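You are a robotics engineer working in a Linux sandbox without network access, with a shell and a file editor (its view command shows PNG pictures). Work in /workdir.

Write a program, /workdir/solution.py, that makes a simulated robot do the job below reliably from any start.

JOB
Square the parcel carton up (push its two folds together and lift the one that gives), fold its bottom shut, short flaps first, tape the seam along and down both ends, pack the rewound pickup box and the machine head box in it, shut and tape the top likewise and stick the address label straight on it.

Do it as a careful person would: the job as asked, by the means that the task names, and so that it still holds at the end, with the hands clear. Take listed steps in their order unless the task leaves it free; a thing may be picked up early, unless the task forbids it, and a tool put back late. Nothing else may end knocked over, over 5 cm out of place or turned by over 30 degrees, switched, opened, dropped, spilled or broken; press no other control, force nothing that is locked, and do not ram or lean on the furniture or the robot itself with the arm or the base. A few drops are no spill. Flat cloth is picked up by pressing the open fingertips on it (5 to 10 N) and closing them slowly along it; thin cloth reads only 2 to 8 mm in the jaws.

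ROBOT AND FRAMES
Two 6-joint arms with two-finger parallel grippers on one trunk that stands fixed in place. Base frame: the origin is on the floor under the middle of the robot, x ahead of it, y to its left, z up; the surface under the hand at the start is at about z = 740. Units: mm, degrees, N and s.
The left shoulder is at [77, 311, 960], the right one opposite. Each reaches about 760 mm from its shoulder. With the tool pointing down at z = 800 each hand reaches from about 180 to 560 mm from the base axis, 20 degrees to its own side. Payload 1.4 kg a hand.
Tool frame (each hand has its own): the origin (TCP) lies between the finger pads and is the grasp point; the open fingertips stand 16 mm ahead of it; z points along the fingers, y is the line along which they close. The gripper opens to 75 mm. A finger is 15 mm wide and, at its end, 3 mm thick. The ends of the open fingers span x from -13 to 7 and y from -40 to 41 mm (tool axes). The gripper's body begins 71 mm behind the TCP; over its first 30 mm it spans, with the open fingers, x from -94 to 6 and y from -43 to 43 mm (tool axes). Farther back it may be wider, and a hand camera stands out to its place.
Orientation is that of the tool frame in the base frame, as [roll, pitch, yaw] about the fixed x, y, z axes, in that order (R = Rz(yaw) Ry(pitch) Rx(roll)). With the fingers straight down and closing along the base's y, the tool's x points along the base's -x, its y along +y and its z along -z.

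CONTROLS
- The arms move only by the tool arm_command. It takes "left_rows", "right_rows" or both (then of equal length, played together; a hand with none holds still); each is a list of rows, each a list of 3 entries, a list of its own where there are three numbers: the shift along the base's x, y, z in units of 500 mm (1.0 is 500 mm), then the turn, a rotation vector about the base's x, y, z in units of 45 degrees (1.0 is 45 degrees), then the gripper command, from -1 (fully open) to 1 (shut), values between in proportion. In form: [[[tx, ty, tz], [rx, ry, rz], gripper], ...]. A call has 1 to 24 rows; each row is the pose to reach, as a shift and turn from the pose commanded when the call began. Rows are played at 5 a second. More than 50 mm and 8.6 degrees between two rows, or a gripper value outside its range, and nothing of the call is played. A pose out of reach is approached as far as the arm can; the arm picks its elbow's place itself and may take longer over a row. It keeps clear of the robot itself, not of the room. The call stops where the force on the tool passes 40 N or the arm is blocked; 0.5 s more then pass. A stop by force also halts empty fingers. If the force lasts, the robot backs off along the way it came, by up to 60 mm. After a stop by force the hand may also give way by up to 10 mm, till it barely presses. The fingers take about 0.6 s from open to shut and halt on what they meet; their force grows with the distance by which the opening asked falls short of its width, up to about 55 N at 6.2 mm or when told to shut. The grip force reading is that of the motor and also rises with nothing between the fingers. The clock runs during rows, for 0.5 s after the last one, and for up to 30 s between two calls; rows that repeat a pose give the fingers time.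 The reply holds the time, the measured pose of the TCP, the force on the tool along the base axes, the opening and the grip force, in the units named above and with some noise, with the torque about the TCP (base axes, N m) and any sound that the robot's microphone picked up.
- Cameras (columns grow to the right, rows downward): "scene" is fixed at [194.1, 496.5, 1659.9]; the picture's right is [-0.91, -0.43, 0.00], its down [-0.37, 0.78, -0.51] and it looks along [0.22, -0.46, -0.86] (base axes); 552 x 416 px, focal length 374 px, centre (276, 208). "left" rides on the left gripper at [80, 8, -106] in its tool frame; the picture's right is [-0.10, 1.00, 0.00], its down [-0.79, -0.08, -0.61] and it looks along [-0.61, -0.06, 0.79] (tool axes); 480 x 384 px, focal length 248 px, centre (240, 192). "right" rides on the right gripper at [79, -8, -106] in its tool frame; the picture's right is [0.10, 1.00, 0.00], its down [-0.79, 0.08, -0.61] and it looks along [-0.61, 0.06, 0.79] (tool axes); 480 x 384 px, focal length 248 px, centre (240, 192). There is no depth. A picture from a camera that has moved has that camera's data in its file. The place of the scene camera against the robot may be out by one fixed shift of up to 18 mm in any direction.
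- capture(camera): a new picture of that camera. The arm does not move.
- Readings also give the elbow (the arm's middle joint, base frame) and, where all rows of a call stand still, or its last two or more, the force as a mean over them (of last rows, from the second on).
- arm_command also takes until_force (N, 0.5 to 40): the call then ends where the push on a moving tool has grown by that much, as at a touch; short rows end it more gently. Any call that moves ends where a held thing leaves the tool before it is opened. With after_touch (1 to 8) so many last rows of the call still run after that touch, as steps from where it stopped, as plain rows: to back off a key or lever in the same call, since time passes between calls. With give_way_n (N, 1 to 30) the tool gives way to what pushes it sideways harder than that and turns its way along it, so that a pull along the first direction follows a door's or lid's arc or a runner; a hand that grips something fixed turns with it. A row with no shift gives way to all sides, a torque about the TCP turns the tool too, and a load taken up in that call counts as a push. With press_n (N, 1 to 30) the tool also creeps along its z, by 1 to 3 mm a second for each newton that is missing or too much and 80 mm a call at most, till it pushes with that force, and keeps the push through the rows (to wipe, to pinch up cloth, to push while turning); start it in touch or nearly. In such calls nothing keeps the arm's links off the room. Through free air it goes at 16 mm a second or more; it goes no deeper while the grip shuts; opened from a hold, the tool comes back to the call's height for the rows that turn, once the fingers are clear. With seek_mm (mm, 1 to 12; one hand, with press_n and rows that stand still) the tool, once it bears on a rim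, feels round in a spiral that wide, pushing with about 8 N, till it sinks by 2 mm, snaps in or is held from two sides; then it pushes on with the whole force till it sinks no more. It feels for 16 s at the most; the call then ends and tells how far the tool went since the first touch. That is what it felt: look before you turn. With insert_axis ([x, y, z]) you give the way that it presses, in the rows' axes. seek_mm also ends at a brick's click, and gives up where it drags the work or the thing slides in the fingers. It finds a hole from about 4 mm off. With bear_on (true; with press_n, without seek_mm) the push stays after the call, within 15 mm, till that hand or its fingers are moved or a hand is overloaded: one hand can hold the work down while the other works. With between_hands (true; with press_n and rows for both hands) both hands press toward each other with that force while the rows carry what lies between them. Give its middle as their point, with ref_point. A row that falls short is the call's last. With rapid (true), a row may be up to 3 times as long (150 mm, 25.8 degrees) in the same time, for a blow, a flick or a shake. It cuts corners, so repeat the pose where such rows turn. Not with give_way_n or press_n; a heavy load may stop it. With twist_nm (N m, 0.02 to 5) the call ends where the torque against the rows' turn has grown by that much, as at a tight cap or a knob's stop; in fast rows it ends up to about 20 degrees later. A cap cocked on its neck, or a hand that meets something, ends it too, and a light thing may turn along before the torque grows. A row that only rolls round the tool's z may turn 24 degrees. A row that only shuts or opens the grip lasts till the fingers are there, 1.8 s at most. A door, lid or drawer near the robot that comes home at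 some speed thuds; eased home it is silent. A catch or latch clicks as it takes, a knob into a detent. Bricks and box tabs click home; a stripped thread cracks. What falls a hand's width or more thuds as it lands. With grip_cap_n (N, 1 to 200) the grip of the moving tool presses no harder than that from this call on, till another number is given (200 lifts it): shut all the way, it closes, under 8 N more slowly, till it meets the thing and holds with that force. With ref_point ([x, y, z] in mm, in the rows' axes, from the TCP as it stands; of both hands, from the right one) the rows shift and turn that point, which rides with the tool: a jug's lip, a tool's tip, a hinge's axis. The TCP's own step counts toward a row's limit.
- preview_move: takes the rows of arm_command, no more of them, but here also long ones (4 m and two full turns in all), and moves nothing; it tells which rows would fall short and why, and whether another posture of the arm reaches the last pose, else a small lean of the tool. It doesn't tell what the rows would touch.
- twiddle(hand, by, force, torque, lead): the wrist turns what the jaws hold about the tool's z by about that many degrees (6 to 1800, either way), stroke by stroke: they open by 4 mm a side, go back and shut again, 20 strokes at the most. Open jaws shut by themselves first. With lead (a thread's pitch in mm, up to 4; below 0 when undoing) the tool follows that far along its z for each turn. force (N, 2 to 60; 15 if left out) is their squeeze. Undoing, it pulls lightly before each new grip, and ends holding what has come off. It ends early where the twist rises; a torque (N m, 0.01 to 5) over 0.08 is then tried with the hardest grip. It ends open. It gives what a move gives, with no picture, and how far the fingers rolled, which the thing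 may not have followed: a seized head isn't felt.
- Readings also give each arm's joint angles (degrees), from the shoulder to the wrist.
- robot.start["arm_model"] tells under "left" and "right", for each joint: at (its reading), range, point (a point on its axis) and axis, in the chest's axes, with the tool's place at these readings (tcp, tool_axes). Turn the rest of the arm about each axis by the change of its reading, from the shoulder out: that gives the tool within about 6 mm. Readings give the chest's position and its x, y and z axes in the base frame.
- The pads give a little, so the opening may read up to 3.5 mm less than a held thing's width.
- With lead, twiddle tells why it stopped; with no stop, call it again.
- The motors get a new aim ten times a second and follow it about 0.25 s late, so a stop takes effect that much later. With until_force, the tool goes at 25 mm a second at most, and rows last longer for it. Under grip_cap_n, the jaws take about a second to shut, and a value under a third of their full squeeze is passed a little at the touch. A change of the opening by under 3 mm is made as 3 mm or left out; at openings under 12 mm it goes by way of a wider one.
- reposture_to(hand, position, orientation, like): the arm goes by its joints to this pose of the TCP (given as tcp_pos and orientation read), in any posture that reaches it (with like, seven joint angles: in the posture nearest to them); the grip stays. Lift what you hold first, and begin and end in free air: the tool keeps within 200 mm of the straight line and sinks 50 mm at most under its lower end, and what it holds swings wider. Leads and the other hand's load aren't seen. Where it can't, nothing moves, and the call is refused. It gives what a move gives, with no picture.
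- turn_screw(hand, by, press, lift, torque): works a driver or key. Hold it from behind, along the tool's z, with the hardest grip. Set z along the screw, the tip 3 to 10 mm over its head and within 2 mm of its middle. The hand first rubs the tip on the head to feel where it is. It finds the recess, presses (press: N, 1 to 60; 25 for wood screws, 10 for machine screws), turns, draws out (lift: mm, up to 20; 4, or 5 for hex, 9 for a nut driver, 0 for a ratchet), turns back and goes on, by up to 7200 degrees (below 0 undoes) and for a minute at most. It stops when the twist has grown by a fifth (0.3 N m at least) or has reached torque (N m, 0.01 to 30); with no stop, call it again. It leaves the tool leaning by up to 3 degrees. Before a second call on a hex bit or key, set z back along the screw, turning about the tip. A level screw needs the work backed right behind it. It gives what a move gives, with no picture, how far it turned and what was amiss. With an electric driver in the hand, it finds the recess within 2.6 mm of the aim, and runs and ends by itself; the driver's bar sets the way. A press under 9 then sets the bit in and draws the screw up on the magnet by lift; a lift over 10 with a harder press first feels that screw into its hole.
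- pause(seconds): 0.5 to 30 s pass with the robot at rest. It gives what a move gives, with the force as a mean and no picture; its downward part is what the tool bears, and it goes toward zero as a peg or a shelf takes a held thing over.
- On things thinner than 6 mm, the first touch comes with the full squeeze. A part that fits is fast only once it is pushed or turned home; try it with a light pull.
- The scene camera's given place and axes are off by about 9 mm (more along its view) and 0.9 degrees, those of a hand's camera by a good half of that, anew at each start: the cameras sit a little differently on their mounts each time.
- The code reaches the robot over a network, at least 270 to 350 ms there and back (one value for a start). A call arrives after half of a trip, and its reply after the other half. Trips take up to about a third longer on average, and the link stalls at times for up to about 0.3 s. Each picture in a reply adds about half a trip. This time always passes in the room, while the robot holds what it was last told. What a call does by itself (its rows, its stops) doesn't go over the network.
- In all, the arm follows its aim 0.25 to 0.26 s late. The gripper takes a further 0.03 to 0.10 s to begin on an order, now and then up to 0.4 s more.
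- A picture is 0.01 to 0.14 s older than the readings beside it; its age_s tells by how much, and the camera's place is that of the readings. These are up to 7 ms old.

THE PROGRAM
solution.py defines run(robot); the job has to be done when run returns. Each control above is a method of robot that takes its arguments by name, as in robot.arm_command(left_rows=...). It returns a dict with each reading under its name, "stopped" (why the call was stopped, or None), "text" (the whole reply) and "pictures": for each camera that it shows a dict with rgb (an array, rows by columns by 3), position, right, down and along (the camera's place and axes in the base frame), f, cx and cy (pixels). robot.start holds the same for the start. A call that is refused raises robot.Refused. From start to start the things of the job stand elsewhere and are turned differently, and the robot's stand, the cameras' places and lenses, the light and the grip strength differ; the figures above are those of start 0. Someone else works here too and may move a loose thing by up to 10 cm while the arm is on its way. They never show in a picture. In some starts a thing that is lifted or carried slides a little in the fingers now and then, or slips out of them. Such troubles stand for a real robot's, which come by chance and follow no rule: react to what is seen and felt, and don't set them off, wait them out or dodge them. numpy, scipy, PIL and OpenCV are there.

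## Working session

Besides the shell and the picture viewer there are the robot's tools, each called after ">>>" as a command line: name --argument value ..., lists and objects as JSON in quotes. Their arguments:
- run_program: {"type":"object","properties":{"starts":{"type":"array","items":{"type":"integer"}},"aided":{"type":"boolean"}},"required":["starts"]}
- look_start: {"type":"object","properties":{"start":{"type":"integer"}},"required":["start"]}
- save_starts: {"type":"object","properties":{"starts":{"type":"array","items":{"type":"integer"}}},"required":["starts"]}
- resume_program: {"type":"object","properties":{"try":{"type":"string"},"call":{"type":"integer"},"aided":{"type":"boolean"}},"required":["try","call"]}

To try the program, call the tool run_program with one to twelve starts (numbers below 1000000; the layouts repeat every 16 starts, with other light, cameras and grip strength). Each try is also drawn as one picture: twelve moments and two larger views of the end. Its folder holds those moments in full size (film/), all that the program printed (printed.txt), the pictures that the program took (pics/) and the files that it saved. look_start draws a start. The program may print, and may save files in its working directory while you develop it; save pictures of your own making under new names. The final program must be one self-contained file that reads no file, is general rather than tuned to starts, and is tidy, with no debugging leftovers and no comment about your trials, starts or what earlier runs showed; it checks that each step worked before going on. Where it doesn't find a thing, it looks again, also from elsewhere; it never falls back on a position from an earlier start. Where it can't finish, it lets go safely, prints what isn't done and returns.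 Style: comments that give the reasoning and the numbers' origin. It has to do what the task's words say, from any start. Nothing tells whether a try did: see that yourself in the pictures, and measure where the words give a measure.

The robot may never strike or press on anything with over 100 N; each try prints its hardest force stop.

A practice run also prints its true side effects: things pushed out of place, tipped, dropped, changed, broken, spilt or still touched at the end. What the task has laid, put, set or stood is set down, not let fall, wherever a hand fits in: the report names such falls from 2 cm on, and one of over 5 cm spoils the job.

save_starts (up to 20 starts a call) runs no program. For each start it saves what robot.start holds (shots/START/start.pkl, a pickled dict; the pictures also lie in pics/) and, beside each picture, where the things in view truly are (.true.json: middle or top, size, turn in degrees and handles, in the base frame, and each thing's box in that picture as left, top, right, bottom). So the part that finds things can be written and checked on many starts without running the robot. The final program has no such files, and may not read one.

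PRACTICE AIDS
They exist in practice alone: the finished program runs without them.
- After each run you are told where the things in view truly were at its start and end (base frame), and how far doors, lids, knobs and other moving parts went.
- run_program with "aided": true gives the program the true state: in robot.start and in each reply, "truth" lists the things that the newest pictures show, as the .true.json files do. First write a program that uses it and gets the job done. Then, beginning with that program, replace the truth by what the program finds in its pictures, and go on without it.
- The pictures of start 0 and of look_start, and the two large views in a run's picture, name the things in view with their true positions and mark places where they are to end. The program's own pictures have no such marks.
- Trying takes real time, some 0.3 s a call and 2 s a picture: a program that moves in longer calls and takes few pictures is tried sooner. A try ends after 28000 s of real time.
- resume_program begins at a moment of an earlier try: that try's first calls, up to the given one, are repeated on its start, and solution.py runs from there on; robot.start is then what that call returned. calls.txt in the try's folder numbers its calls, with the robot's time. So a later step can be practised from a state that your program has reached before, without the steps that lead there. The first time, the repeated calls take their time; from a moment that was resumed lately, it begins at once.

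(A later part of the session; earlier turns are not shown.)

```bash
cd /workdir; sed -n 420,830p job.py
```

```text
            self.move_both(*[[pad(h, grips[h], *stage) for stage in stages] for h in HANDS], step=step, turn=3)

        both((stations[0], 0, 0), (stations[0], 0, 7), step=7)
        self.note('squeezed')
        both(*[(s, 0, 7, 1.3) for s in stations[1:3]], step=7)
        self.note('lifted')
        both((stations[3], 0, 7, 1.3))
        self.note('carried')
        both(*[(s, 0, 7, .5) for s in stations[4:]], ((stations[-1][0] - Z * 5, last_az), 0, 7), step=8)
        self.note('laid')
        both((stations[-1], 0, 0), (stations[-1], 25, 0), ((stations[-1][0] + Z * 40, last_az), 35, 0), step=15)
        self.carton = tipped(edge + heading(last_az - 90) * (ON_FLAPS + ON_BOTTOM), last_az, 0, ON_BOTTOM,
                             -self.carton.skew)
        self.flaps = dict.fromkeys(SIDES, 0)
        self.allow_for_carton()
        self.find('carton')

    # ------------------------------------------------------------ folding shut

    def card(self, *skip):
        """The standing carton's walls and flaps."""
        return self.carton.walls() + [self.carton.flap_box(side, angle)
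                                      for side, angle in self.flaps.items() if side not in skip]

    def bending(self, side, angle, along, skew, sign, moment):
        """Turns a long flap in a pinch, with the crease's moment (N m), and holds the carton down by its hinge."""
        way, (hinge, F) = self.carton.pinch(side, angle, along, skew, sign), self.carton.flap(side, 0)
        force = -Z * 3 if angle > 0 else -Z * 7 + F[:, 1] * moment / .16
        return way._replace(push=wrench(force, hinge + self.carton.R[:, 0] * along * .8 - way.p)
                            + np.r_[0, 0, 0, F[:, 0] * moment])

    def flare(self, side):
        """A long flap that leans in by 2.5 degrees stops the short ones dead, so one that has been
        pinched is bent outward. It springs back to about a third."""
        def flaring(*option):
            ways = [self.carton.pinch(side, angle, *option) for angle in (self.flaps[side], -26, -10)]
            return [backed(ways[0], 50, 50), *ways, backed(ways[-1], 50, 45)]

        hand = 'left' if side == 'far' else 'right'
        options = grid((75,), range(-75, -29, 15), (1, -1)) if side == 'far' else grid((0, -50), range(-45, 46, 15), (1, -1))
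        self.things['carton'] = self.card()
        option = self.plan(hand, flaring, options, self.room('carton') + self.arm(OTHER[hand]), self.card(side))
        self.go(hand, flaring(*option)[0])
        self.confirm('carton', hand)
        self.move(hand, *[way._replace(opening=50) for way in flaring(*option)[:2]], step=15)
        self.pinch(hand)
        self.move(hand, *[self.bending(side, angle, *option, moment) for angle, moment in
                          [(self.flaps[side], 0), (-10, -.2), (-18, -.24), (-26, -.26)]], step=8, turn=4)
        self.note('flared')
        self.move(hand, self.bending(side, -10, *option, 0), turn=6)
        self.let_go(hand)
        self.flaps[side], self.things['carton'] = -8, self.card()
        self.pinched.discard(side)
        self.find('carton')

    def fold_far(self):
        """Pushes the far flap shut with the left fingertip while the right hand holds the carton. The tip
        slides on card, so it pushes along the flap's normal, and never gets far ahead of the flap."""
        carton, first = self.carton, self.flaps['far']
        hinge, inward = carton.flap('far', 0)[0], carton.R[:, 1]

        def way(option, angle, newtons=0):
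            az, tilt, roll, rise = option
            R = tool(azimuth(inward) + az, tilt * (1 - rise * np.clip(angle / 90, 0, 1)), roll)
            return at_tip(hinge + carton.flap('far', angle)[1] @ V(0, 3, 60) + carton.R[:, 0] * 60, R,
                          -carton.flap('far', max(angle - 10, 0))[1][:, 1] * newtons)

        angles = np.linspace(first - 24, 90, 5)

        def folding(*option):
            return [way(option, angle) for angle in angles]

        options = grid(range(-90, 91, 15), (30, 40, 50, 60), range(-150, 181, 30), (0, .3, .6))
        touched = [self.card('far') + [carton.flap_box('far', max(angle, first))] for angle in angles]
        option = self.plan('left', folding, options, self.room('carton') + self.arm('right'), touched,
                           lambda *option: np.linalg.norm(log(way(option, 90).R @ self.straddle(0, 0, 18).R.T)) / 20)
        self.things['carton'] = self.card()
        self.go('left', way(option, first - 24))
        self.against('left', [way(option, first - 8), way(option, first + 4, 3), way(option, first + 14, 5)])
        newtons, angle = 5, first
        while newtons < 10:
            tip = self.pose('left')[0] + self.pose('left')[1] @ TIP - hinge - self.error('right')[0] * V(1, 1, 0)
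            before, angle = angle, np.degrees(np.arctan2(tip @ inward, tip[2])) + 3
            self.note(f'closing far {angle:.0f} {newtons}')
            if angle > 76:
                break
            newtons += angle < before + 7
            self.against('left', [way(option, min(angle + 20, 90), newtons)], step=6)
        else:
            raise Trouble('the far flap does not fold')
        self.against('left', [way(option, 90, 6)], step=6)
        self.flaps['far'] = 90
        self.note('folded far')

    def flap_way(self, side, option, angle, tilt, by_tip, force=0 * Z):
        """The right hand on a flap: with its tip on the face, or with the sloping back of its fingers on the edge."""
        extra, yaw, lean, off = option
        (hinge, F), inward = self.carton.flap(side, angle), -self.carton.R @ SIDES[side]
        R = exp(inward * lean) @ tool(azimuth(inward) + yaw, tilt + extra)
        point, radius = (V(0, 0, 16), by_tip) if by_tip else (V(-26, 0, -11), FLAP)
        return at_tip(hinge + F @ V(off, 2, radius), R, inward * force[0] + Z * force[2], tip=point)

    def fold_short(self, side):
        """A level push on a flap slides or shears the open carton, and a fingertip slips on a steep one.
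        So the back of the fingers bears down on the flap's edge, which also holds the carton to the table,
        and then rolls onto its tip. Bent on to 124 degrees, the flap stays at 68."""
        # Angle of the flap, tilt of the hand, the tip's distance from the hinge; level and downward force.
        stages = [(0, -14, 0, 0, 0), (5, -14, 0, 2, 5.5), (15, -14, 0, 1.4, 5.3), (28, -18, 0, .7, 5),
                  (45, -27, 0, .3, 4.5), (62, -36, 0, 0, 4.5), (80, -38, 0, 0, 5.5), (88, -34, 46, 0, 5.5),
                  (98, -26, 52, 0, 5.5), (110, -16, 57, -.3, 5.2), (124, -8, 60, -.6, 5)]

        def ways(option, stages):
            return [self.flap_way(side, option, *stage[:3], V(stage[3], 0, -stage[4])) for stage in stages]

        def folding(*option):
            return [raised(ways(option, stages[:1])[0], 25), *ways(option, stages[::2])]

        options = grid((-6, 0, 6), (-24, -12, 0, 12), range(-30, 31, 6), range(-30, 31, 10))
        option = self.plan('right', folding, options, self.room('carton') + self.arm('left'),
                           [self.carton.flap_box(other, self.flaps[other]) for other in ('near', 'far')],
                           lambda extra, yaw, lean, off: abs(extra) / 3 + abs(yaw) / 8 + abs(lean) / 10 + abs(off) / 15)
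        self.things['carton'] = self.card()
        self.go('right', folding(*option)[0])
        self.confirm('carton', 'right')
        rest = [stage for stage in stages if stage[0] >= self.flaps[side] - 12]
        first = ways(option, rest)[0]._replace(push=FREE)
        self.move('right', raised(first, 25), first, *ways(option, rest[:-4]), step=7, turn=4)
        self.note('folding 80')
        self.move('right', *ways(option, rest[-4:]), step=7, turn=4)
        self.note('folded ' + side)
        back = ways(option, [(106, -8, 60, 0, 0), (90, -8, 60, 0, 0)])
        self.move('right', *back, raised(back[-1], 70), step=15)
        self.flaps[side] = 65
        self.things['carton'] = self.card()
        self.find('carton')
        if self.flaps[side] < 50:
            self.pinched = {other for other in ('near', 'far') if self.flaps[other] > -3}

    def fold_near(self):
        """Like a short flap, with a crease half as long again. The far flap ends the first go at 60 degrees."""
        by_edge = [(0, -8, 0, 0, 0), (5, -8, 0, 4, 8), (15, -8, 0, 3.2, 8), (28, -10, 0, 2, 7.5), (44, -14, 0, 1.3, 6),
                   (60, -18, 0, .8, 5.5)]
        by_tip = [(28, 14, 64, 0, 0), (40, 14, 64, 1.6, 1.6), (54, 16, 63, 2.2, 3.4), (70, 20, 61, 1.5, 4.6),
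                  (90, 26, 58, .3, 6)]

        def ways(option, stages):
            return [self.flap_way('near', option, *stage[:3], V(stage[3], 0, -stage[4])) for stage in stages]

        def folding(*option):
            return [raised(ways(option, by_edge[:1])[0], 25), *ways(option, by_edge[1::2] + by_tip[::2])]

        options = grid((0, 6, 12), (-15, 0, 15), range(-30, 31, 6), range(-80, 11, 10))
        left = self.arm('left', self.want['left'], self.straddle(0), self.straddle(0, 0, 18))
        option = self.plan('right', folding, options, self.room('carton') + left,
                           [self.carton.flap_box('far', self.flaps['far'])],
                           lambda extra, yaw, lean, off: extra / 3 + abs(yaw) / 8 + abs(lean) / 6 + abs(off + 30) / 15)
        self.things['carton'] = self.card()
        self.go('right', folding(*option)[0])
        self.against('right', ways(option, by_edge), step=7)
        self.note('folding 60')
        start = ways(option, by_tip)[0]
        self.against('right', [raised(self.want['right'], 8), raised(self.want['right'], 45), raised(start, 25), start], step=15)
        self.note('folding 28')
        self.against('right', ways(option, by_tip[:3]), step=6)
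        self.note('folding 54')
        self.against('right', ways(option, by_tip[3:]), step=6)
        self.flaps['near'] = 90
        self.note('folded near')

    def let_go(self, hand):
        self.move(hand, Way(push=FREE))
        self.grip(hand, 45)
        self.move(hand, backed(self.want[hand], 60), step=15)

    def shut(self):
        """Folds the long flaps over the short ones; ends with the left hand across the seam."""
        # The carton slides at 1 N, so the left hand holds it by the far flap's corner.
        def corner(skew, sign):
            ways = [self.carton.pinch('far', angle, 88, skew, sign) for angle in (self.flaps['far'], 45)]
            return [backed(ways[0], 55, 50), *ways]

        option = self.plan('left', corner, grid((-55, -65, -75), (1, -1)), self.room('carton'),
                           [self.carton.flap_box('near', 0)], lambda skew, sign: abs(skew + 65) / 5)
        self.go('left', corner(*option)[0])
        self.confirm('carton', 'left')
        carton, t = self.carton, self.carton.R[:, 0]
        self.move('left', *[way._replace(opening=50) for way in corner(*option)[:2]], step=15)
        self.pinch('left')
        self.move('left', Way(push=wrench(-Z * 3)))
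        self.note('corner')

        # A long flap jams on short ones that stand up. The finger's fin is long enough to hold
        # both down, till the far flap has come over them.
        def fin(yaw, lean, off, up, newtons=0):
            along = Rz(yaw) @ t
            R = exp(-along * lean) @ tool(azimuth(along), 42, 180)
            p = carton.at(0, off, HALF[2] - 2 + up) + along * 57 - R @ V(-7, 0, 16)
            return Way(p, R, 0, wrench(-Z * newtons, R @ V(-50, 0, -22)))

        def flattening(*option):
            return [fin(*option, up) for up in (75, 40, -4)]

        touched = [carton.flap_box('near', 0), carton.flap_box('far', 40)]
        fins = self.plan('right', flattening, grid(range(-24, 13, 6), range(0, 31, 5), range(-8, 25, 4)),
                         self.room('carton') + self.arm('left'), touched, lambda yaw, lean, off: abs(yaw) / 8 + lean / 8)
        self.go('right', fin(*fins, 75))
        self.move('right', fin(*fins, 40), fin(*fins, -4, 4), step=10)
        self.note('flattened')

        def turned(angle, moment):
            return self.bending('far', angle, 88, *option, moment)

        self.move('left', *[turned(angle, .22) for angle in (10, 20, 32, 42)], step=8, turn=4)
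        self.move('right', fin(*fins[:2], fins[2] + 5, 20), fin(*fins[:2], fins[2] + 10, 75), step=15)
        self.move('left', turned(45, .25), turn=4)
        self.flaps.update(left=86, right=86, far=45)
        self.note('latched')

        self.fold_near()
        press = self.want['right']
        self.move_both([turned(45, 0)._replace(push=FREE), turned(25, 0)._replace(push=FREE)],
                       [press._replace(push=wrench(-Z * 11, press.R @ TIP))], turn=5)
        self.flaps['far'] = 25
        self.let_go('left')
        self.fold_far()

        # A finger that slid over the seam would catch on the near flap's edge, so it comes down from above.
        self.move_both([self.straddle(6, 0, 18, opening) for opening in (0, 14, 22, 30, 38, 44, 50, 50)]
                       + [self.straddle(7), self.straddle(16)], [self.want['right']], step=4, turn=5)
        self.move('right', Way(push=FREE))
        self.move('right', backed(raised(self.want['right'], 30), 40), step=20)
        self.note('shut')
        if self.error('left')[0][2] > 9:
            raise Trouble('the long flaps are not down')
        self.flaps = dict.fromkeys(SIDES, 90)
        self.things['carton'], self.holding, self.seam_held = [carton.block(CARD)], True, False

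    # ------------------------------------------------------------ the tape gun

    def gun_way(self, gun, force=0 * Z):
        hand = within(gun, self.hold)
        return Way(*hand, 0, wrench(force, gun.p - hand.p))

    def held_gun(self):
        return within(Pose(*self.pose('right')), inverse(self.hold))

    def take_gun(self, grip):
        self.go('right', backed(Way(*within(self.gun, grip), 60), 60))
        self.confirm('gun', 'right')
        way = Way(*within(self.gun, grip), 60)
        self.move('right', backed(way, 60), backed(way, -3), step=15)
        self.grip('right', 0)
        hold = within(inverse(self.gun), Pose(*self.pose('right')))
        self.hold = Pose(V(hold.p[0], grip.p[1], hold.p[2]), grip.R)
        self.gun_home = self.gun_home or self.gun
        self.carry('right', 'gun', 22, GUN_BALLS, GUN_WEIGHT, GUN_MIDDLE)
        self.shift('right', Z * 35, step=10)
        self.note('gun taken')

    def carry(self, hand, name, width, balls, newtons, middle):
        """Checks the grip, and from now on allows for the thing's size and weight."""
        if not -6 < self.opening(hand) - width < 5:
            self.lost.add(name)
            raise Trouble(f'the {hand} hand has missed the {name}')
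        self.held[hand], self.load[hand] = name, (newtons, (middle - self.hold.p) @ self.hold.R)
        self.carries[hand] = (balls[:, :3] - self.hold.p) @ self.hold.R, balls[:, 3]
        self.things.pop(name, None)
        self.landmarks.pop(name, None)

    def unload(self, hand, pose):
        """Takes note that what the hand has carried now lies here."""
        name = self.held[hand]
        self.held[hand], self.load[hand], self.carries[hand] = None, (0.0, 0 * Z), None
        self.put(name, *pose.p[:2], azimuth(pose.R[:, 0]))
        del self.landmarks[name]

    def put_gun(self, gun):
        way = self.gun_way(gun)
        self.go('right', raised(way, 35))
        self.move('right', raised(way, 8), raised(way, -2), step=7)
        self.unload('right', gun)
        self.move('right', way, way)
        self.grip('right', 60)
        self.move('right', backed(way, 65, 60), step=20)
        self.look_at('gun', 'right')
        self.note('gun put')

    def rate_gun(self, grip, *places):
        ways = [Way(*within(gun, grip), 60) for gun in places]
        return self.rate('right', [ways + [backed(way, 60) for way in ways]], self.room('gun'))[0]

    def move_gun(self, goal):
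        self.take_gun(max([*CARRYING, TAPING], key=lambda grip: min(self.rate_gun(grip, self.gun, goal), 15)))
        self.put_gun(goal)

    def turn_gun(self):
        """The wrist can hold the gun to the seam only with the camera toward its nose, and can't
        take it like that as it lies. So the gun is first turned to lie across the arm."""
        carrying = next((grip for grip in CARRYING if ik('right', *within(self.gun, grip))[1] > 16), CARRYING[-1])
        handle, flat = within(self.gun, carrying).p, self.best_pushes('gun')[2]
        spare = [Box(self.spot, Rz(self.seam), (227, 157, 400)),
                 Box(flat.p + flat.R @ V(243, 0, 0), flat.R, (80, 200, 400))]

        def laid(dx, dy, yaw):
            return Pose(handle + V(dx, dy, 0) - Rz(yaw) @ carrying.p, Rz(yaw))

        def turning(*option):
            return [Way(*within(laid(*option), grip), 60) for grip in (carrying, TAPING)]

        def cost(dx, dy, yaw):
            gun = laid(dx, dy, yaw)
            balls = gun.p + GUN_BALLS[:, :3] @ gun.R.T
            return (np.hypot(dx, dy) / 40 + max(20 - clearance(balls, GUN_BALLS[:, 3], self.room('gun'), 0), 0) * 2
                    + max(80 - clearance(balls, GUN_BALLS[:, 3], spare, 0), 0)
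                    + max(self.edge + 15 - balls[0, 0], 0))

        options = grid(range(-100, 61, 20), range(-220, 61, 20), range(-20, 91, 10))
        self.gun_rest = laid(*self.plan('right', turning, options, self.room('gun'), cost=cost))
        self.take_gun(carrying)
        self.put_gun(self.gun_rest)

    def straddle(self, newtons, up=0, lean=0, opening=50):
        """The left hand, open, on both long flaps; when it leans, on the far one alone."""
        R = exp(self.carton.R[:, 0] * lean) @ tool(azimuth(-self.carton.R[:, 0]), 42)
        tip = V(0, -opening / 2 * np.sign(R[:, 1] @ self.carton.R[:, 1]), 16)
        way = at_tip(self.carton.top(60, -21, up), R, -Z * newtons, opening, tip)
        return way if lean else way._replace(push=wrench(-Z * newtons, R @ TIP))

    def tape(self):
        """Takes the gun, lays a strip and puts the gun down. A strip that breaks off is laid anew."""
        if not self.held['right']:
            self.take_gun(TAPING)
        if self.seam_held:
            self.go('right', self.gun_way(taping(self.carton, -170, 40, 80)))
            self.find('carton', ['left'])
            self.go('left', self.straddle(0, 35))
            self.move('left', self.straddle(0), self.straddle(16), step=10)
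        self.stretch = .1
        try:
            self.lay_strip()
        except Trouble:
            self.leave_seam()
            raise
        self.stretch, self.holding = .06, False
        self.taped += 1
        self.put_gun(self.gun_rest)

    def check_strip(self):
        """Where the tape doesn't show, a second strip is laid over the first."""
        self.find('carton')
        if min(self.strip_contrast(hand) for hand in HANDS) < .08 and self.relaid < 3:
            self.relaid, self.taped, self.holding = self.relaid + 1, self.taped - 1, True
            for hand in HANDS:
                self.park(hand, self.carton.c)
        self.checked = self.taped

    def leave_seam(self):
        """Drawn well away, the tape tears off."""
        gun = self.held_gun()
        along = (gun.p - self.carton.c) @ self.carton.R[:, 0]
        if self.opening('right') > 10:
            away = self.carton.R[:, 0] * np.sign(along) * 30 * (abs(along) > 105)
            self.move('right', Way(self.pose('right')[0] + away, push=FREE), step=15)
        if self.seam_held:
            self.move('left', Way(push=FREE))
            self.move('left', raised(self.want['left'], 30), step=15)
            self.park('left', self.carton.c)
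        if self.opening('right') > 10:
            self.shift('right', Z * max((self.carton.top(0, 0, 90) - gun.p)[2], 0), step=20)

    def lay_strip(self):
        """Up the right end, along the seam and down the left end, while the left hand holds the carton.
        The tape sticks under 5 N, and tears if the roller skips some 30 mm."""
        self.look_at('carton', 'left')
        carton, t = self.carton, self.carton.R[:, 0]
        side, end = cross(Z, t), HALF[0] + CARD / 2 + ROLLER
        aim = V(0, 0, 0)

        def at(along, up, tilt, force=0 * Z):
            gun = taping(carton, along, up, tilt)
            return self.gun_way(Pose(gun.p + aim, gun.R), force)

        def place():
            return (self.held_gun().p - aim - carton.top(0, 0)) @ carton.R

        def roll(*ways, astray=32):
            stopped = self.against('right', ways)
            self.note('roll', place(), self.exerted('right', -self.hold.p @ self.hold.R) @ carton.R)
            wanted = within(Pose(*self.want['right'][:2]), inverse(self.hold)).p
            if stopped or np.linalg.norm(self.held_gun().p - wanted) > astray or np.linalg.norm(aim) > 50:
                raise Trouble('the roller has left the seam')

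        def align():
            aside = self.tape_aside(self.held_gun())
            if aside is not None:
                aim[:] -= side * ((aside + aim) @ side)

        self.go('right', at(-end - 30, -55, 80))
        align()
        self.sounds = []
        roll(at(-end - 15, -55, 80))
        roll(at(-end, -55, 80), at(-end, -55, 80, t * 6.5))
        wall = t * (place()[0] + end)
        aim += wall
        roll(at(-end, -32, 80, t * 6.5 + Z))
        self.heard('snap')  # half way down a wall the tape may break off and start anew, on the bottom strip's end
        roll(at(-end, -18, 80, t * 6.5 + Z))
        if not self.heard('rip'):
            raise Trouble('the tape does not stick')
        # The roller may bear down only once it is over the corner.
        roll(at(-end, -8, 79, t * 5 + Z), at(-end, 3, 78, t * 3 + Z))
```

```bash
cd /workdir; sed -n 830,1226p job.py
```

```text
        roll(at(-end, -8, 79, t * 5 + Z), at(-end, 3, 78, t * 3 + Z))
        while place()[0] < -end + 11:
            roll(at(-end + 6, ROLLER + 2, 76, t * 2), at(-end + 12, ROLLER + 1, 75, t * 1.5))
            aim += (t + Z) * 3 * (place()[0] < -end + 11)
        roll(at(-end + 15, ROLLER, 74, t - Z * 2), at(-end + 15, ROLLER, 74, t - Z * 6))
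        aim += Z * (place()[2] - ROLLER) - wall * .7
        roll(at(-75, ROLLER, 72, t - Z * 5.5), at(-40, ROLLER, 70, t - Z * 5.5))
        if not self.heard('rip'):
            raise Trouble('the tape does not stick')
        align()

        # The tape now holds the flaps, and the left hand makes way: it holds the carton down beside the seam.
        self.seam_held = True
        ahead = [at(along, up, tilt, force) for along, up, tilt, force in
                 [(-40, ROLLER, 70, -Z * 5), (20, ROLLER, 60, -Z * 5), (70, ROLLER, 48, -Z * 5), (100, ROLLER, 42, -Z * 4),
                  (end + 6, ROLLER, 41, t - Z * 4), (end, -55, 37, -t * 6), (end + 30, -58, 70, 0 * Z)]]
        guns = [box for way in ahead for box in gun_boxes(within(Pose(*way[:2]), inverse(self.hold)))]

        def pressing(along, off, az, tilt, roll):
            return [at_tip(carton.top(along, -off, up), tool(az, tilt, roll), -Z * 16 * (not up)) for up in (30, 0)]

        options = grid((0, 25, 50), (58,), range(-135, -59, 15), (35, 45, 55, 65), range(-120, 61, 30))
        option = self.plan('left', pressing, options, self.room('carton') + guns + grown(self.arm('right', *ahead), 8),
                           [carton.block(CARD)], lambda along, off, az, tilt, roll: along / 8 + tilt / 20, then=ahead)
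        above, press = pressing(*option)
        self.move('left', Way(push=FREE))
        self.move('left', raised(self.want['left'], 30), step=15)
        self.go('left', above)
        self.move('left', press._replace(push=FREE), press, step=10)
        self.note('held down')

        roll(*[at(along, ROLLER, tilt, t - Z * 5.5) for along, tilt in [(0, 64), (40, 55), (75, 47)]])
        roll(at(90, ROLLER, 43, t - Z * 4))
        # The far corner is felt for: there the roller drops, on an arc about the wrist. Pressed to
        # the wall before it touches, it would swing back up on that arc.
        aim += Z * (place()[2] - ROLLER)
        for along in np.arange(97, end + 30, 6):
            roll(*[at(along, ROLLER, 41, t - Z * 4)] * 2, astray=55)
            if place()[2] < ROLLER - 6:
                break
        aim += t * (along - 2 - (end - ROLLER))
        roll(at(end + 10, -13, 39), at(end - 2, -13, 38))
        for newtons in 1.5, 3, 6:
            roll(at(end - 2 * (newtons < 2), -13, 37, -t * newtons))
            aim += t * (place()[0] - end) - Z * max(place()[2] + 13, 0)
        roll(at(end, -32, 37, -t * 6 - Z))
        torn = self.heard('snap')
        roll(at(end, -44, 37, -t * 6 - Z), at(end, -52, 37, -t * 6), at(end, -52, 37, -t * 6))
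        self.heard('snap')
        # Raising the handle brings the blade down on the tape.
        for tilt in 46, 53, 60, 68:
            roll(at(end, -52, tilt, -t * 6))
            if self.heard('snap'):
                break
        roll(at(end, -52, tilt), at(end + 40, -52, tilt))
        if torn:
            raise Trouble('the tape has torn')
        self.move('left', Way(push=FREE))
        self.move('left', above, step=15)
        self.park('left', carton.c)
        self.move('right', at(end + 40, 60, tilt), at(0, 80, 75), step=25)
        self.note('taped')

    # ------------------------------------------------------------ packing

    def take_box(self, hand, name, grip):
        self.go(hand, self.taking(hand, self.goods[name], grip)[0])
        self.confirm(name, hand)
        self.move(hand, *self.taking(hand, self.goods[name], grip)[:2], step=12)
        self.grip(hand, GOODS[name][1] - 8)
        self.hold = box_grip(*grip[:4])  # a box that is taken aslant comes straight in the jaws
        corners = np.array(grid((-.5, .5), (-.5, .5), (-1, 0), (0,))) * (*GOODS[name], 0)
        self.carry(hand, name, GOODS[name][1], corners, BOX_WEIGHT, corners.mean(0)[:3])
        self.move(hand, Way(self.taking(hand, self.goods[name], grip)[2].p), step=15)
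        self.note('box taken')

    def put_box(self, hand, course, opening=75):
        """Lowers the box till it is felt to stand. Friction alone keeps the hand up to 5 mm off its aim."""
        ways = [Way(*within(box, self.hold), self.want[hand].opening, FREE) for box in course]
        way = ways[-1]
        self.go(hand, ways[0])
        self.move(hand, *ways[:-1], raised(way, 20), step=18)
        for depth in 13, 24, 35:
            self.move(hand, raised(way, -depth), step=6)
            self.note('box down')
            if self.error(hand)[0][2] > 8:
                break
        # It may have slid by 20 mm in the fingers; the other box is 35 mm high.
        height = self.pose(hand)[0][2] - way.p[2]
        if abs(height) > 26:
            self.move(hand, *ways[-2::-1], step=15)
            raise Trouble(f'the {self.held[hand]} does not come to stand')
        self.unload(hand, course[-1])
        self.move(hand, *[raised(way, min(height, 0) - 4)] * 2)
        self.grip(hand, opening)
        self.move(hand, raised(way, 30, opening), step=10)
        self.move(hand, *[w._replace(opening=opening) for w in ways[-2::-1]], step=20)
        self.note('box put')

    def taking(self, hand, box, grip):
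        """Over the box, at it, and lifted. Upward the reach gets shorter, so the hand draws in a little."""
        way = Way(*within(box, box_grip(*grip)), 75)
        inward = unit((BASE[hand] - way.p) * V(1, 1, 0))
        return [backed(way, 36), way, way._replace(p=way.p + Z * 28 + inward * 4)]

    def rate_taking(self, name, hand, grip, places=None):
        paths = [self.taking(hand, box, grip) for box in places or [self.goods[name]]]
        return np.minimum(self.rate(hand, paths, self.room(name, 'board'), self.things['board']), 20)

    def pack(self, name, off):
        """The two boxes go in side by side. The hand, 194 mm long with its camera, must keep between
        the short flaps; it may lean toward the middle, off the long wall."""
        size, self.things['carton'] = GOODS[name], self.card()
        boxes, turns = self.room('carton', *GOODS), grid((0, 180), range(-20, 9, 4))

        def course(hold, end, tip):
            P, radii = hand_points('right', 60)
            x = (hold.p + P @ hold.R.T)[:, 0]
            middle = (max(size[0] / 2, (x + radii).max()) + min(-size[0] / 2, (x - radii).min())) / 2
            return [Pose(self.carton.at(-middle * cos(end), off * k, size[2] + CARD + 5 - HALF[2] + up),
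                         self.carton.R @ exp(X * tip * k) @ Rz(end))
                    for up, k in [(184, .3), (125, .45), (62, 1), (0, 1)]]

        def packing(hold, *turn):
            return [Way(*within(box, hold), 60) for box in course(hold, *turn)]

        def ease(hand, grip):
            return max((self.rate_taking(name, hand, (*grip, aslant))[0] - abs(aslant) / 3, aslant)
                       for aslant in (0, -10, 10))

        room = {(hand, grip): self.rate(hand, [packing(box_grip(*grip), *turn) for turn in turns], boxes, self.card()).max()
                for hand, grip in grid(HANDS, PACKING_GRIPS)}
        packers = [packer for packer in room if room[packer] > min(max(room.values()), 6) - 3]
        if max(ease(*packer)[0] for packer in packers) < (0 if self.done[-1] == 'pack' and name in self.fetched else 9):
            self.fetched.add(name)
            return self.bring_near(name, packers)
        hand, grip = max(packers, key=lambda packer: min(ease(*packer)[0], 15) + room[packer] - packer[1][0] / 10)
        hold, end, tip = self.plan(hand, packing, [(box_grip(*grip), *turn) for turn in turns], boxes, self.card())
        score, aslant = ease(hand, grip)
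        self.planned(hand, ease, (*grip, aslant), score)
        self.park(OTHER[hand], self.carton.c, self.goods[name].p,
                  ways=packing(hold, end, tip)[:1] + self.taking(hand, self.goods[name], grip))
        self.take_box(hand, name, (*grip, aslant))
        # Over the carton the box will hide it from the hand's camera, and the arm from the other one.
        self.look_at('carton')
        self.things['carton'] = self.card()
        self.go(hand, packing(hold, end, tip)[0]._replace(opening=None))
        self.hold = self.grip_on_box(hand, name, self.hold)
        option = self.plan(hand, packing, [(self.hold, end, tip) for tip in range(-24, 17, 4)], boxes, self.card(),
                           lambda hold, end, tip: abs(tip) / 8)
        self.put_box(hand, course(*option), size[1] + 10)
        self.packed.append(name)
        del self.things[name]
        before = self.carton.c
        self.find('carton')
        if np.linalg.norm(self.carton.c - before) > 45:
            self.packed.remove(name)
            self.lost.add(name)
            raise Trouble(f'the {name} may have been put beside the carton')

    def bring_near(self, name, packers):
        """Sets a box down, on the table or the board, where one of these hands and grips can take it."""
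        size, board = GOODS[name], self.things['board'][0]
        places = np.random.default_rng(0).uniform((self.edge + 25, -220, 0), (680, 400, 360), (5000, 3))
        axes = Rotation.from_euler('z', places[:, 2:], degrees=True).as_matrix()

        def corners(scale):
            outline = np.array(grid((-.5, 0, .5), (-.5, .5), (0,))) * size * (*scale, 0)
            return (places * V(1, 1, 0) + Z * (TABLE + 6))[:, None] + outline @ np.swapaxes(axes, 1, 2)

        on_board = box_distance(corners((.6, .9)), board).max(1) < 0
        outside = corners((1.15, 1.8)) + Z * 14 * on_board[:, None, None]
        free = (clearance(outside, 0, self.room(name), 0) > 5) & (corners((.6, 1))[..., 0].min(1) > self.edge)
        places = [Pose(V(x, y, TABLE + size[2] + board.size[2] * up), R)
                  for (x, y, _), R, up in zip(places[free], axes[free], on_board[free])]
        then = np.max([self.rate_taking(name, *packer, places) for packer in packers], 0)
        good = np.flatnonzero(then > then.max() - 8)
        places, then = [places[i] for i in good], then[good]

        def first(hand, grip):
            lean, _, along, _, aslant = grip
            return self.rate_taking(name, hand, grip)[0], abs(lean) / 12 + abs(along) / 10 + abs(aslant) / 3

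        def best_place(hand, grip):
            score, cost = first(hand, grip)
            there = np.minimum(then, self.rate_taking(name, hand, grip[:4], places))
            merit = (min(score, there.max()) + there - cost
                     - [np.linalg.norm(box.p - self.goods[name].p) / 150 for box in places])
            return merit.max(), min(score, there[merit.argmax()]), merit.argmax(), hand, grip

        options = grid(HANDS, grid((-15, 0, 15, 28, 40, 50), (0,), (0, -25), (0, 180), (0, -12, 12)))
        options.sort(key=lambda option: -np.subtract(*first(*option)))
        _, score, place, hand, grip = max(best_place(*option) for option in options[:8])
        place = places[place]
        self.planned(hand, best_place, (*place.p, azimuth(place.R[:, 0]), *grip), score)
        self.park(OTHER[hand], self.goods[name].p, place.p, ways=self.taking(hand, place, grip))
        self.take_box(hand, name, grip)
        self.put_box(hand, [Pose(place.p + Z * 28, place.R), place])
        self.look_at(name, hand)

    # ------------------------------------------------------------ the label

    def stick_label(self):
        """Peels the label off by the end that overhangs the feeder's lip, and lays it on a long flap."""
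        def grip(skew, tilt, roll, back=0):
            """In the label's frame, x toward the feeder. The lip lies 20 mm from the free end."""
            tip = V(-43 - 6.5 * abs(sin(skew)), -np.clip(skew / 60, -1, 1) * 20, 0) - heading(skew) * back
            return Pose(*at_tip(tip, tool(skew, tilt, roll))[:2])

        def target(along, flap, turn):
            return Pose(self.carton.top(along, flap * 28), self.carton.R @ Rz(turn))

        def labelling(*option):
            take = Way(*within(self.label, grip(*option[:3])), 30)
            lay = Way(*within(target(*option[3:]), grip(*option[:3])), 30)
            return [Way(*within(self.label, grip(*option[:3], 45)), 30), take, raised(take, 70),
                    raised(lay, 70), raised(lay, 18)]

        def best_hand():
            scores = {hand: self.rate(hand, [labelling(*o) for o in options], self.room('carton'),
                                      self.things['carton']).max() for hand in HANDS}
            return max((min(scores[hand], 10), hand == 'left', hand) for hand in HANDS)

        # Coming from the side, the finger's straight edge has to face the feeder.
        options = [o for o in grid(range(-105, 106, 15), (45, 58, 70), (90, -90), (-40, 0, 40), (1, -1), (0, 180))
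                   if o[0] * o[2] <= 0]
        for _ in range(3):
            if best_hand()[0] > 6:
                break
            self.swing(azimuth(self.carton.R[:, 0]) - 25)
        carton, hand = self.carton, best_hand()[2]
        boxes, near = self.room('carton'), self.things['carton']
        option = self.plan(hand, labelling, options, boxes, near,
                           lambda skew, tilt, roll, along, *_: abs(skew) / 30 + (70 - tilt) / 6 + abs(along) / 15)
        self.park(OTHER[hand], carton.c, self.label.p, ways=labelling(*option)[2:4])
        self.go(hand, labelling(*option)[0])
        self.confirm('feeder', hand)
        self.move(hand, *labelling(*option)[:2], step=10)
        self.note('at label')
        self.grip(hand, 0)
        away = -self.label.R[:, 0]
        self.shift(hand, away * 30 + Z * 45, step=6)
        self.shift(hand, away * 30 + Z * 50, step=15)
        self.landmarks.pop('feeder', None)
        self.note('peeled')
        self.lay_label(hand, grip(*option[:3]), target(*option[3:]))

    def lay_label(self, hand, hold, goal):
        """The label hangs, so its far end touches first and is drawn flat. It hardly sticks yet, and is laid
        anew if it is askew. It clings to the finger, too, so the other hand presses on it while that leaves."""
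        corners = np.array(grid((-57, 57), (-38, 38), (0,))) - np.outer([0, 0, 1, 1], Z * 65)
        self.carries[hand], aim = ((corners - hold.p) @ hold.R, np.zeros(4)), goal
        for last in False, False, True:
            lay = within(aim, hold)
            course = [Way(lay.p + Z * up + aim.R[:, 0] * on, lay.R, 0, FREE) for up, on in [(85, 15), (55, 15), (25, 4), (8, 0)]]
            self.go(hand, course[0])
            self.move(hand, *course[1:], step=6)
            label = self.see_laid_label(goal)
            self.note('laid')
            if last or abs((label.p - goal.p) @ goal.R[:, 1]) < 10 and label.R[:, 0] @ goal.R[:, 0] > cos(3.5):
                break
            self.move(hand, *course[::-1], step=6)
            aim = within(goal, within(inverse(label), aim))
        self.carries[hand], self.label_on = None, label
        try:
            self.dab(label, [(42, 0), (28, 0)], [OTHER[hand]])
        except Trouble as trouble:
            self.troubled(trouble)
        self.note('pinned')
        self.grip(hand, 14)
        self.shift(hand, -lay.R[:, 2] * V(1, 1, 0) * 30, step=6)
        self.shift(hand, Z * 50, step=20)
        self.move(OTHER[hand], raised(self.want[OTHER[hand]], 30))
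        self.note('released')

    def dab(self, label, places, hands):
        """Presses on these places of the label and stays on the last. Returns which of the hands does it."""
        def dabbing(az, tilt, roll):
            return [at_tip(label.p + label.R @ V(x, y, up - 1), tool(az, tilt, roll), -Z * 6 * (not up))
                    for x, y in places for up in (12, 0, 12)][:-1]

        options, boxes, near = grid(range(-180, 180, 30), (15, 30, 45, 60), (-90, 0, 90)), self.room('carton'), self.things['carton']
        hand = max(hands, key=lambda hand: self.rate(hand, [dabbing(*option) for option in options], boxes, near).max())
        option = self.plan(hand, dabbing, options, boxes + self.arm(OTHER[hand]), near, lambda az, tilt, roll: tilt / 10)
        self.go(hand, raised(dabbing(*option)[0], 20))
        self.move(hand, *dabbing(*option), step=12)
        return hand

    def press_label(self):
        """Dabs the label down where it is seen to lie, and sees that it has stayed there."""
        self.find('label', reach=45)
        hand = self.dab(self.label_on, [(0, 0), (42, 24), (42, -24), (-42, -24), (-42, 24)], HANDS)
        self.move(hand, raised(self.want[hand], 60))
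        self.note('labelled')
        self.find('carton')
        self.find('label', reach=45)
        if abs(self.label_on.R[:, 0] @ self.carton.R[:, 0]) < cos(6):
            print('The label is not quite straight.')

    # ------------------------------------------------------------ the whole job

    def choose_spot(self):
        """Both arms work best on a carton near the robot, its seam about toward the left shoulder.
        It must stand on the table, clear of the board, with room for the gun at its left end."""
        def seam(x, y):
            return azimuth(BASE['left'] - V(x, y, 0)) + 1

        def cost(x, y):
            outline = V(x, y, TABLE + 10) + np.array(grid((-114, 0, 114), (-79, 0, 79), (0,))) @ Rz(seam(x, y)).T
            nose = V(x, y, TABLE + 40) + heading(seam(x, y)) * 150
            tight = (max(32 - clearance(outline, 0, self.things['board'], 0), 0)
                     + max(55 - clearance(np.vstack([nose, outline]), 0, self.things['feeder'], 0), 0))
            return np.hypot(x - 157, y) + 10 * tight

        x, y = min(grid(max(self.edge + 92, 360) + V(0, 15, 30), range(-300, -119, 10)), key=lambda o: cost(*o))
        self.spot, self.seam = V(x, y, TABLE), seam(x, y)

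    def next_step(self):
        """What is to be done follows from what has been seen, so a step that hasn't worked comes up again."""
        carton, flaps = self.carton, self.flaps
        if self.gun_home is None:
            return self.turn_gun,
        place = self.gun_home if self.checked == 2 else self.gun_rest
        astray = (np.linalg.norm(middle_of('gun', place) - middle_of('gun', self.gun)) > 25
                  or self.gun.R[:, 0] @ place.R[:, 0] < cos(14))
        if self.holding and (self.held['right'] or not astray or self.rate_gun(TAPING, self.gun) > 5):
            return self.tape,
        if self.checked < self.taped:
            return self.check_strip,
        if astray:
            return self.move_gun, place
        if self.taped == 2:
            return (self.stick_label,) if not self.label_on else None if 'press_label' in self.done else (self.press_label,)
        if carton is None:
            return self.square_up,
        if carton.R[2, 2] < .5:
            return self.stand_up,
        if self.taped and carton.foot == ON_FLAPS:
            return (self.swing, 98) if azimuth(carton.R[:, 0]) > 108 and self.done[-2:] != ['swing'] * 2 else (self.roll_over,)
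        unfolded = [side for side in ('left', 'right') if flaps[side] < 50]
        if self.off_spot(*[(28, 4.5), (45, 14), (28, 9)][len(unfolded)]):
            return self.bring_to_spot,
        for name, off in zip(reversed(GOODS), (-30, 23) * self.taped):
            if name not in self.packed:
                return self.pack, name, off
        for side, most in ('far', 30), ('near', 14):
            if unfolded and side in self.pinched or flaps[side] > (7 if unfolded else most):
                return self.flare, side
        return (self.fold_short, unfolded[0]) if unfolded else (self.shut,)

    def let_go_safely(self):
        """Takes all force off, and sets down what a hand carries. A hand that keeps the flaps shut stays."""
        self.stretch = .06
        for hand in HANDS[self.holding:]:
            name = self.held[hand]
            if name and self.opening(hand) < (10 if name == 'gun' else GOODS[name][1] - 6.5):
                self.unload(hand, within(Pose(*self.pose(hand)), inverse(self.hold)))
                self.lost.add(name)
            if not self.held[hand]:
                self.load[hand], self.carries[hand] = (0.0, 0 * Z), None
            self.move(hand, Way(*self.pose(hand), push=FREE))
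            if not self.held[hand] and self.opening(hand) > .9:
                self.grip(hand, min(self.opening(hand) + 30, 75))
        for hand in HANDS[self.holding:]:
            if clearance(*arm_balls(hand, *self.want[hand][:3])[:2], self.room()) < 20:
                self.move(hand, backed(raised(self.want[hand], 25), 25 * (not self.held[hand])), step=15)
        for hand, name in self.held.items():
            if name in GOODS:
                self.put_box(hand, [Pose(self.goods[name].p + Z * 28, self.goods[name].R), self.goods[name]])
            elif name and not self.holding:
                self.put_gun(self.gun_home if self.checked == 2 and self.rate_gun(self.hold, self.gun_home) > 5 else self.gun_rest)

    def regroup(self):
        self.let_go_safely()
        for name in sorted(self.lost - {'carton'}):
            self.find(name, HANDS[self.holding:], 220)
            if name in GOODS and self.in_carton(self.goods[name].p):
                self.packed.append(name)
                del self.things[name], self.landmarks[name]
        if not self.holding:
            self.find('carton')

    def work(self, step=None):
        tries, step = Counter(), step or self.next_step()
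        while step:
            key = step[0].__name__, self.taped, *[arg for arg in step[1:] if isinstance(arg, str)]
            tries[key] += 1
            if tries[key] > {'square_up': 8, 'bring_to_spot': 8, 'tape': 7, 'pack': 7, 'stick_label': 3, 'regroup': 20}.get(key[0], 5):
                raise Trouble(f'{key[0]} does not succeed')
            self.begin(step)
            try:
                step[0](*step[1:])
                self.done.append(key[0])
                step = self.next_step()
            except Trouble as trouble:
                self.troubled(trouble)
                step = self.next_step() if isinstance(trouble, Moved) else (self.regroup,)
```

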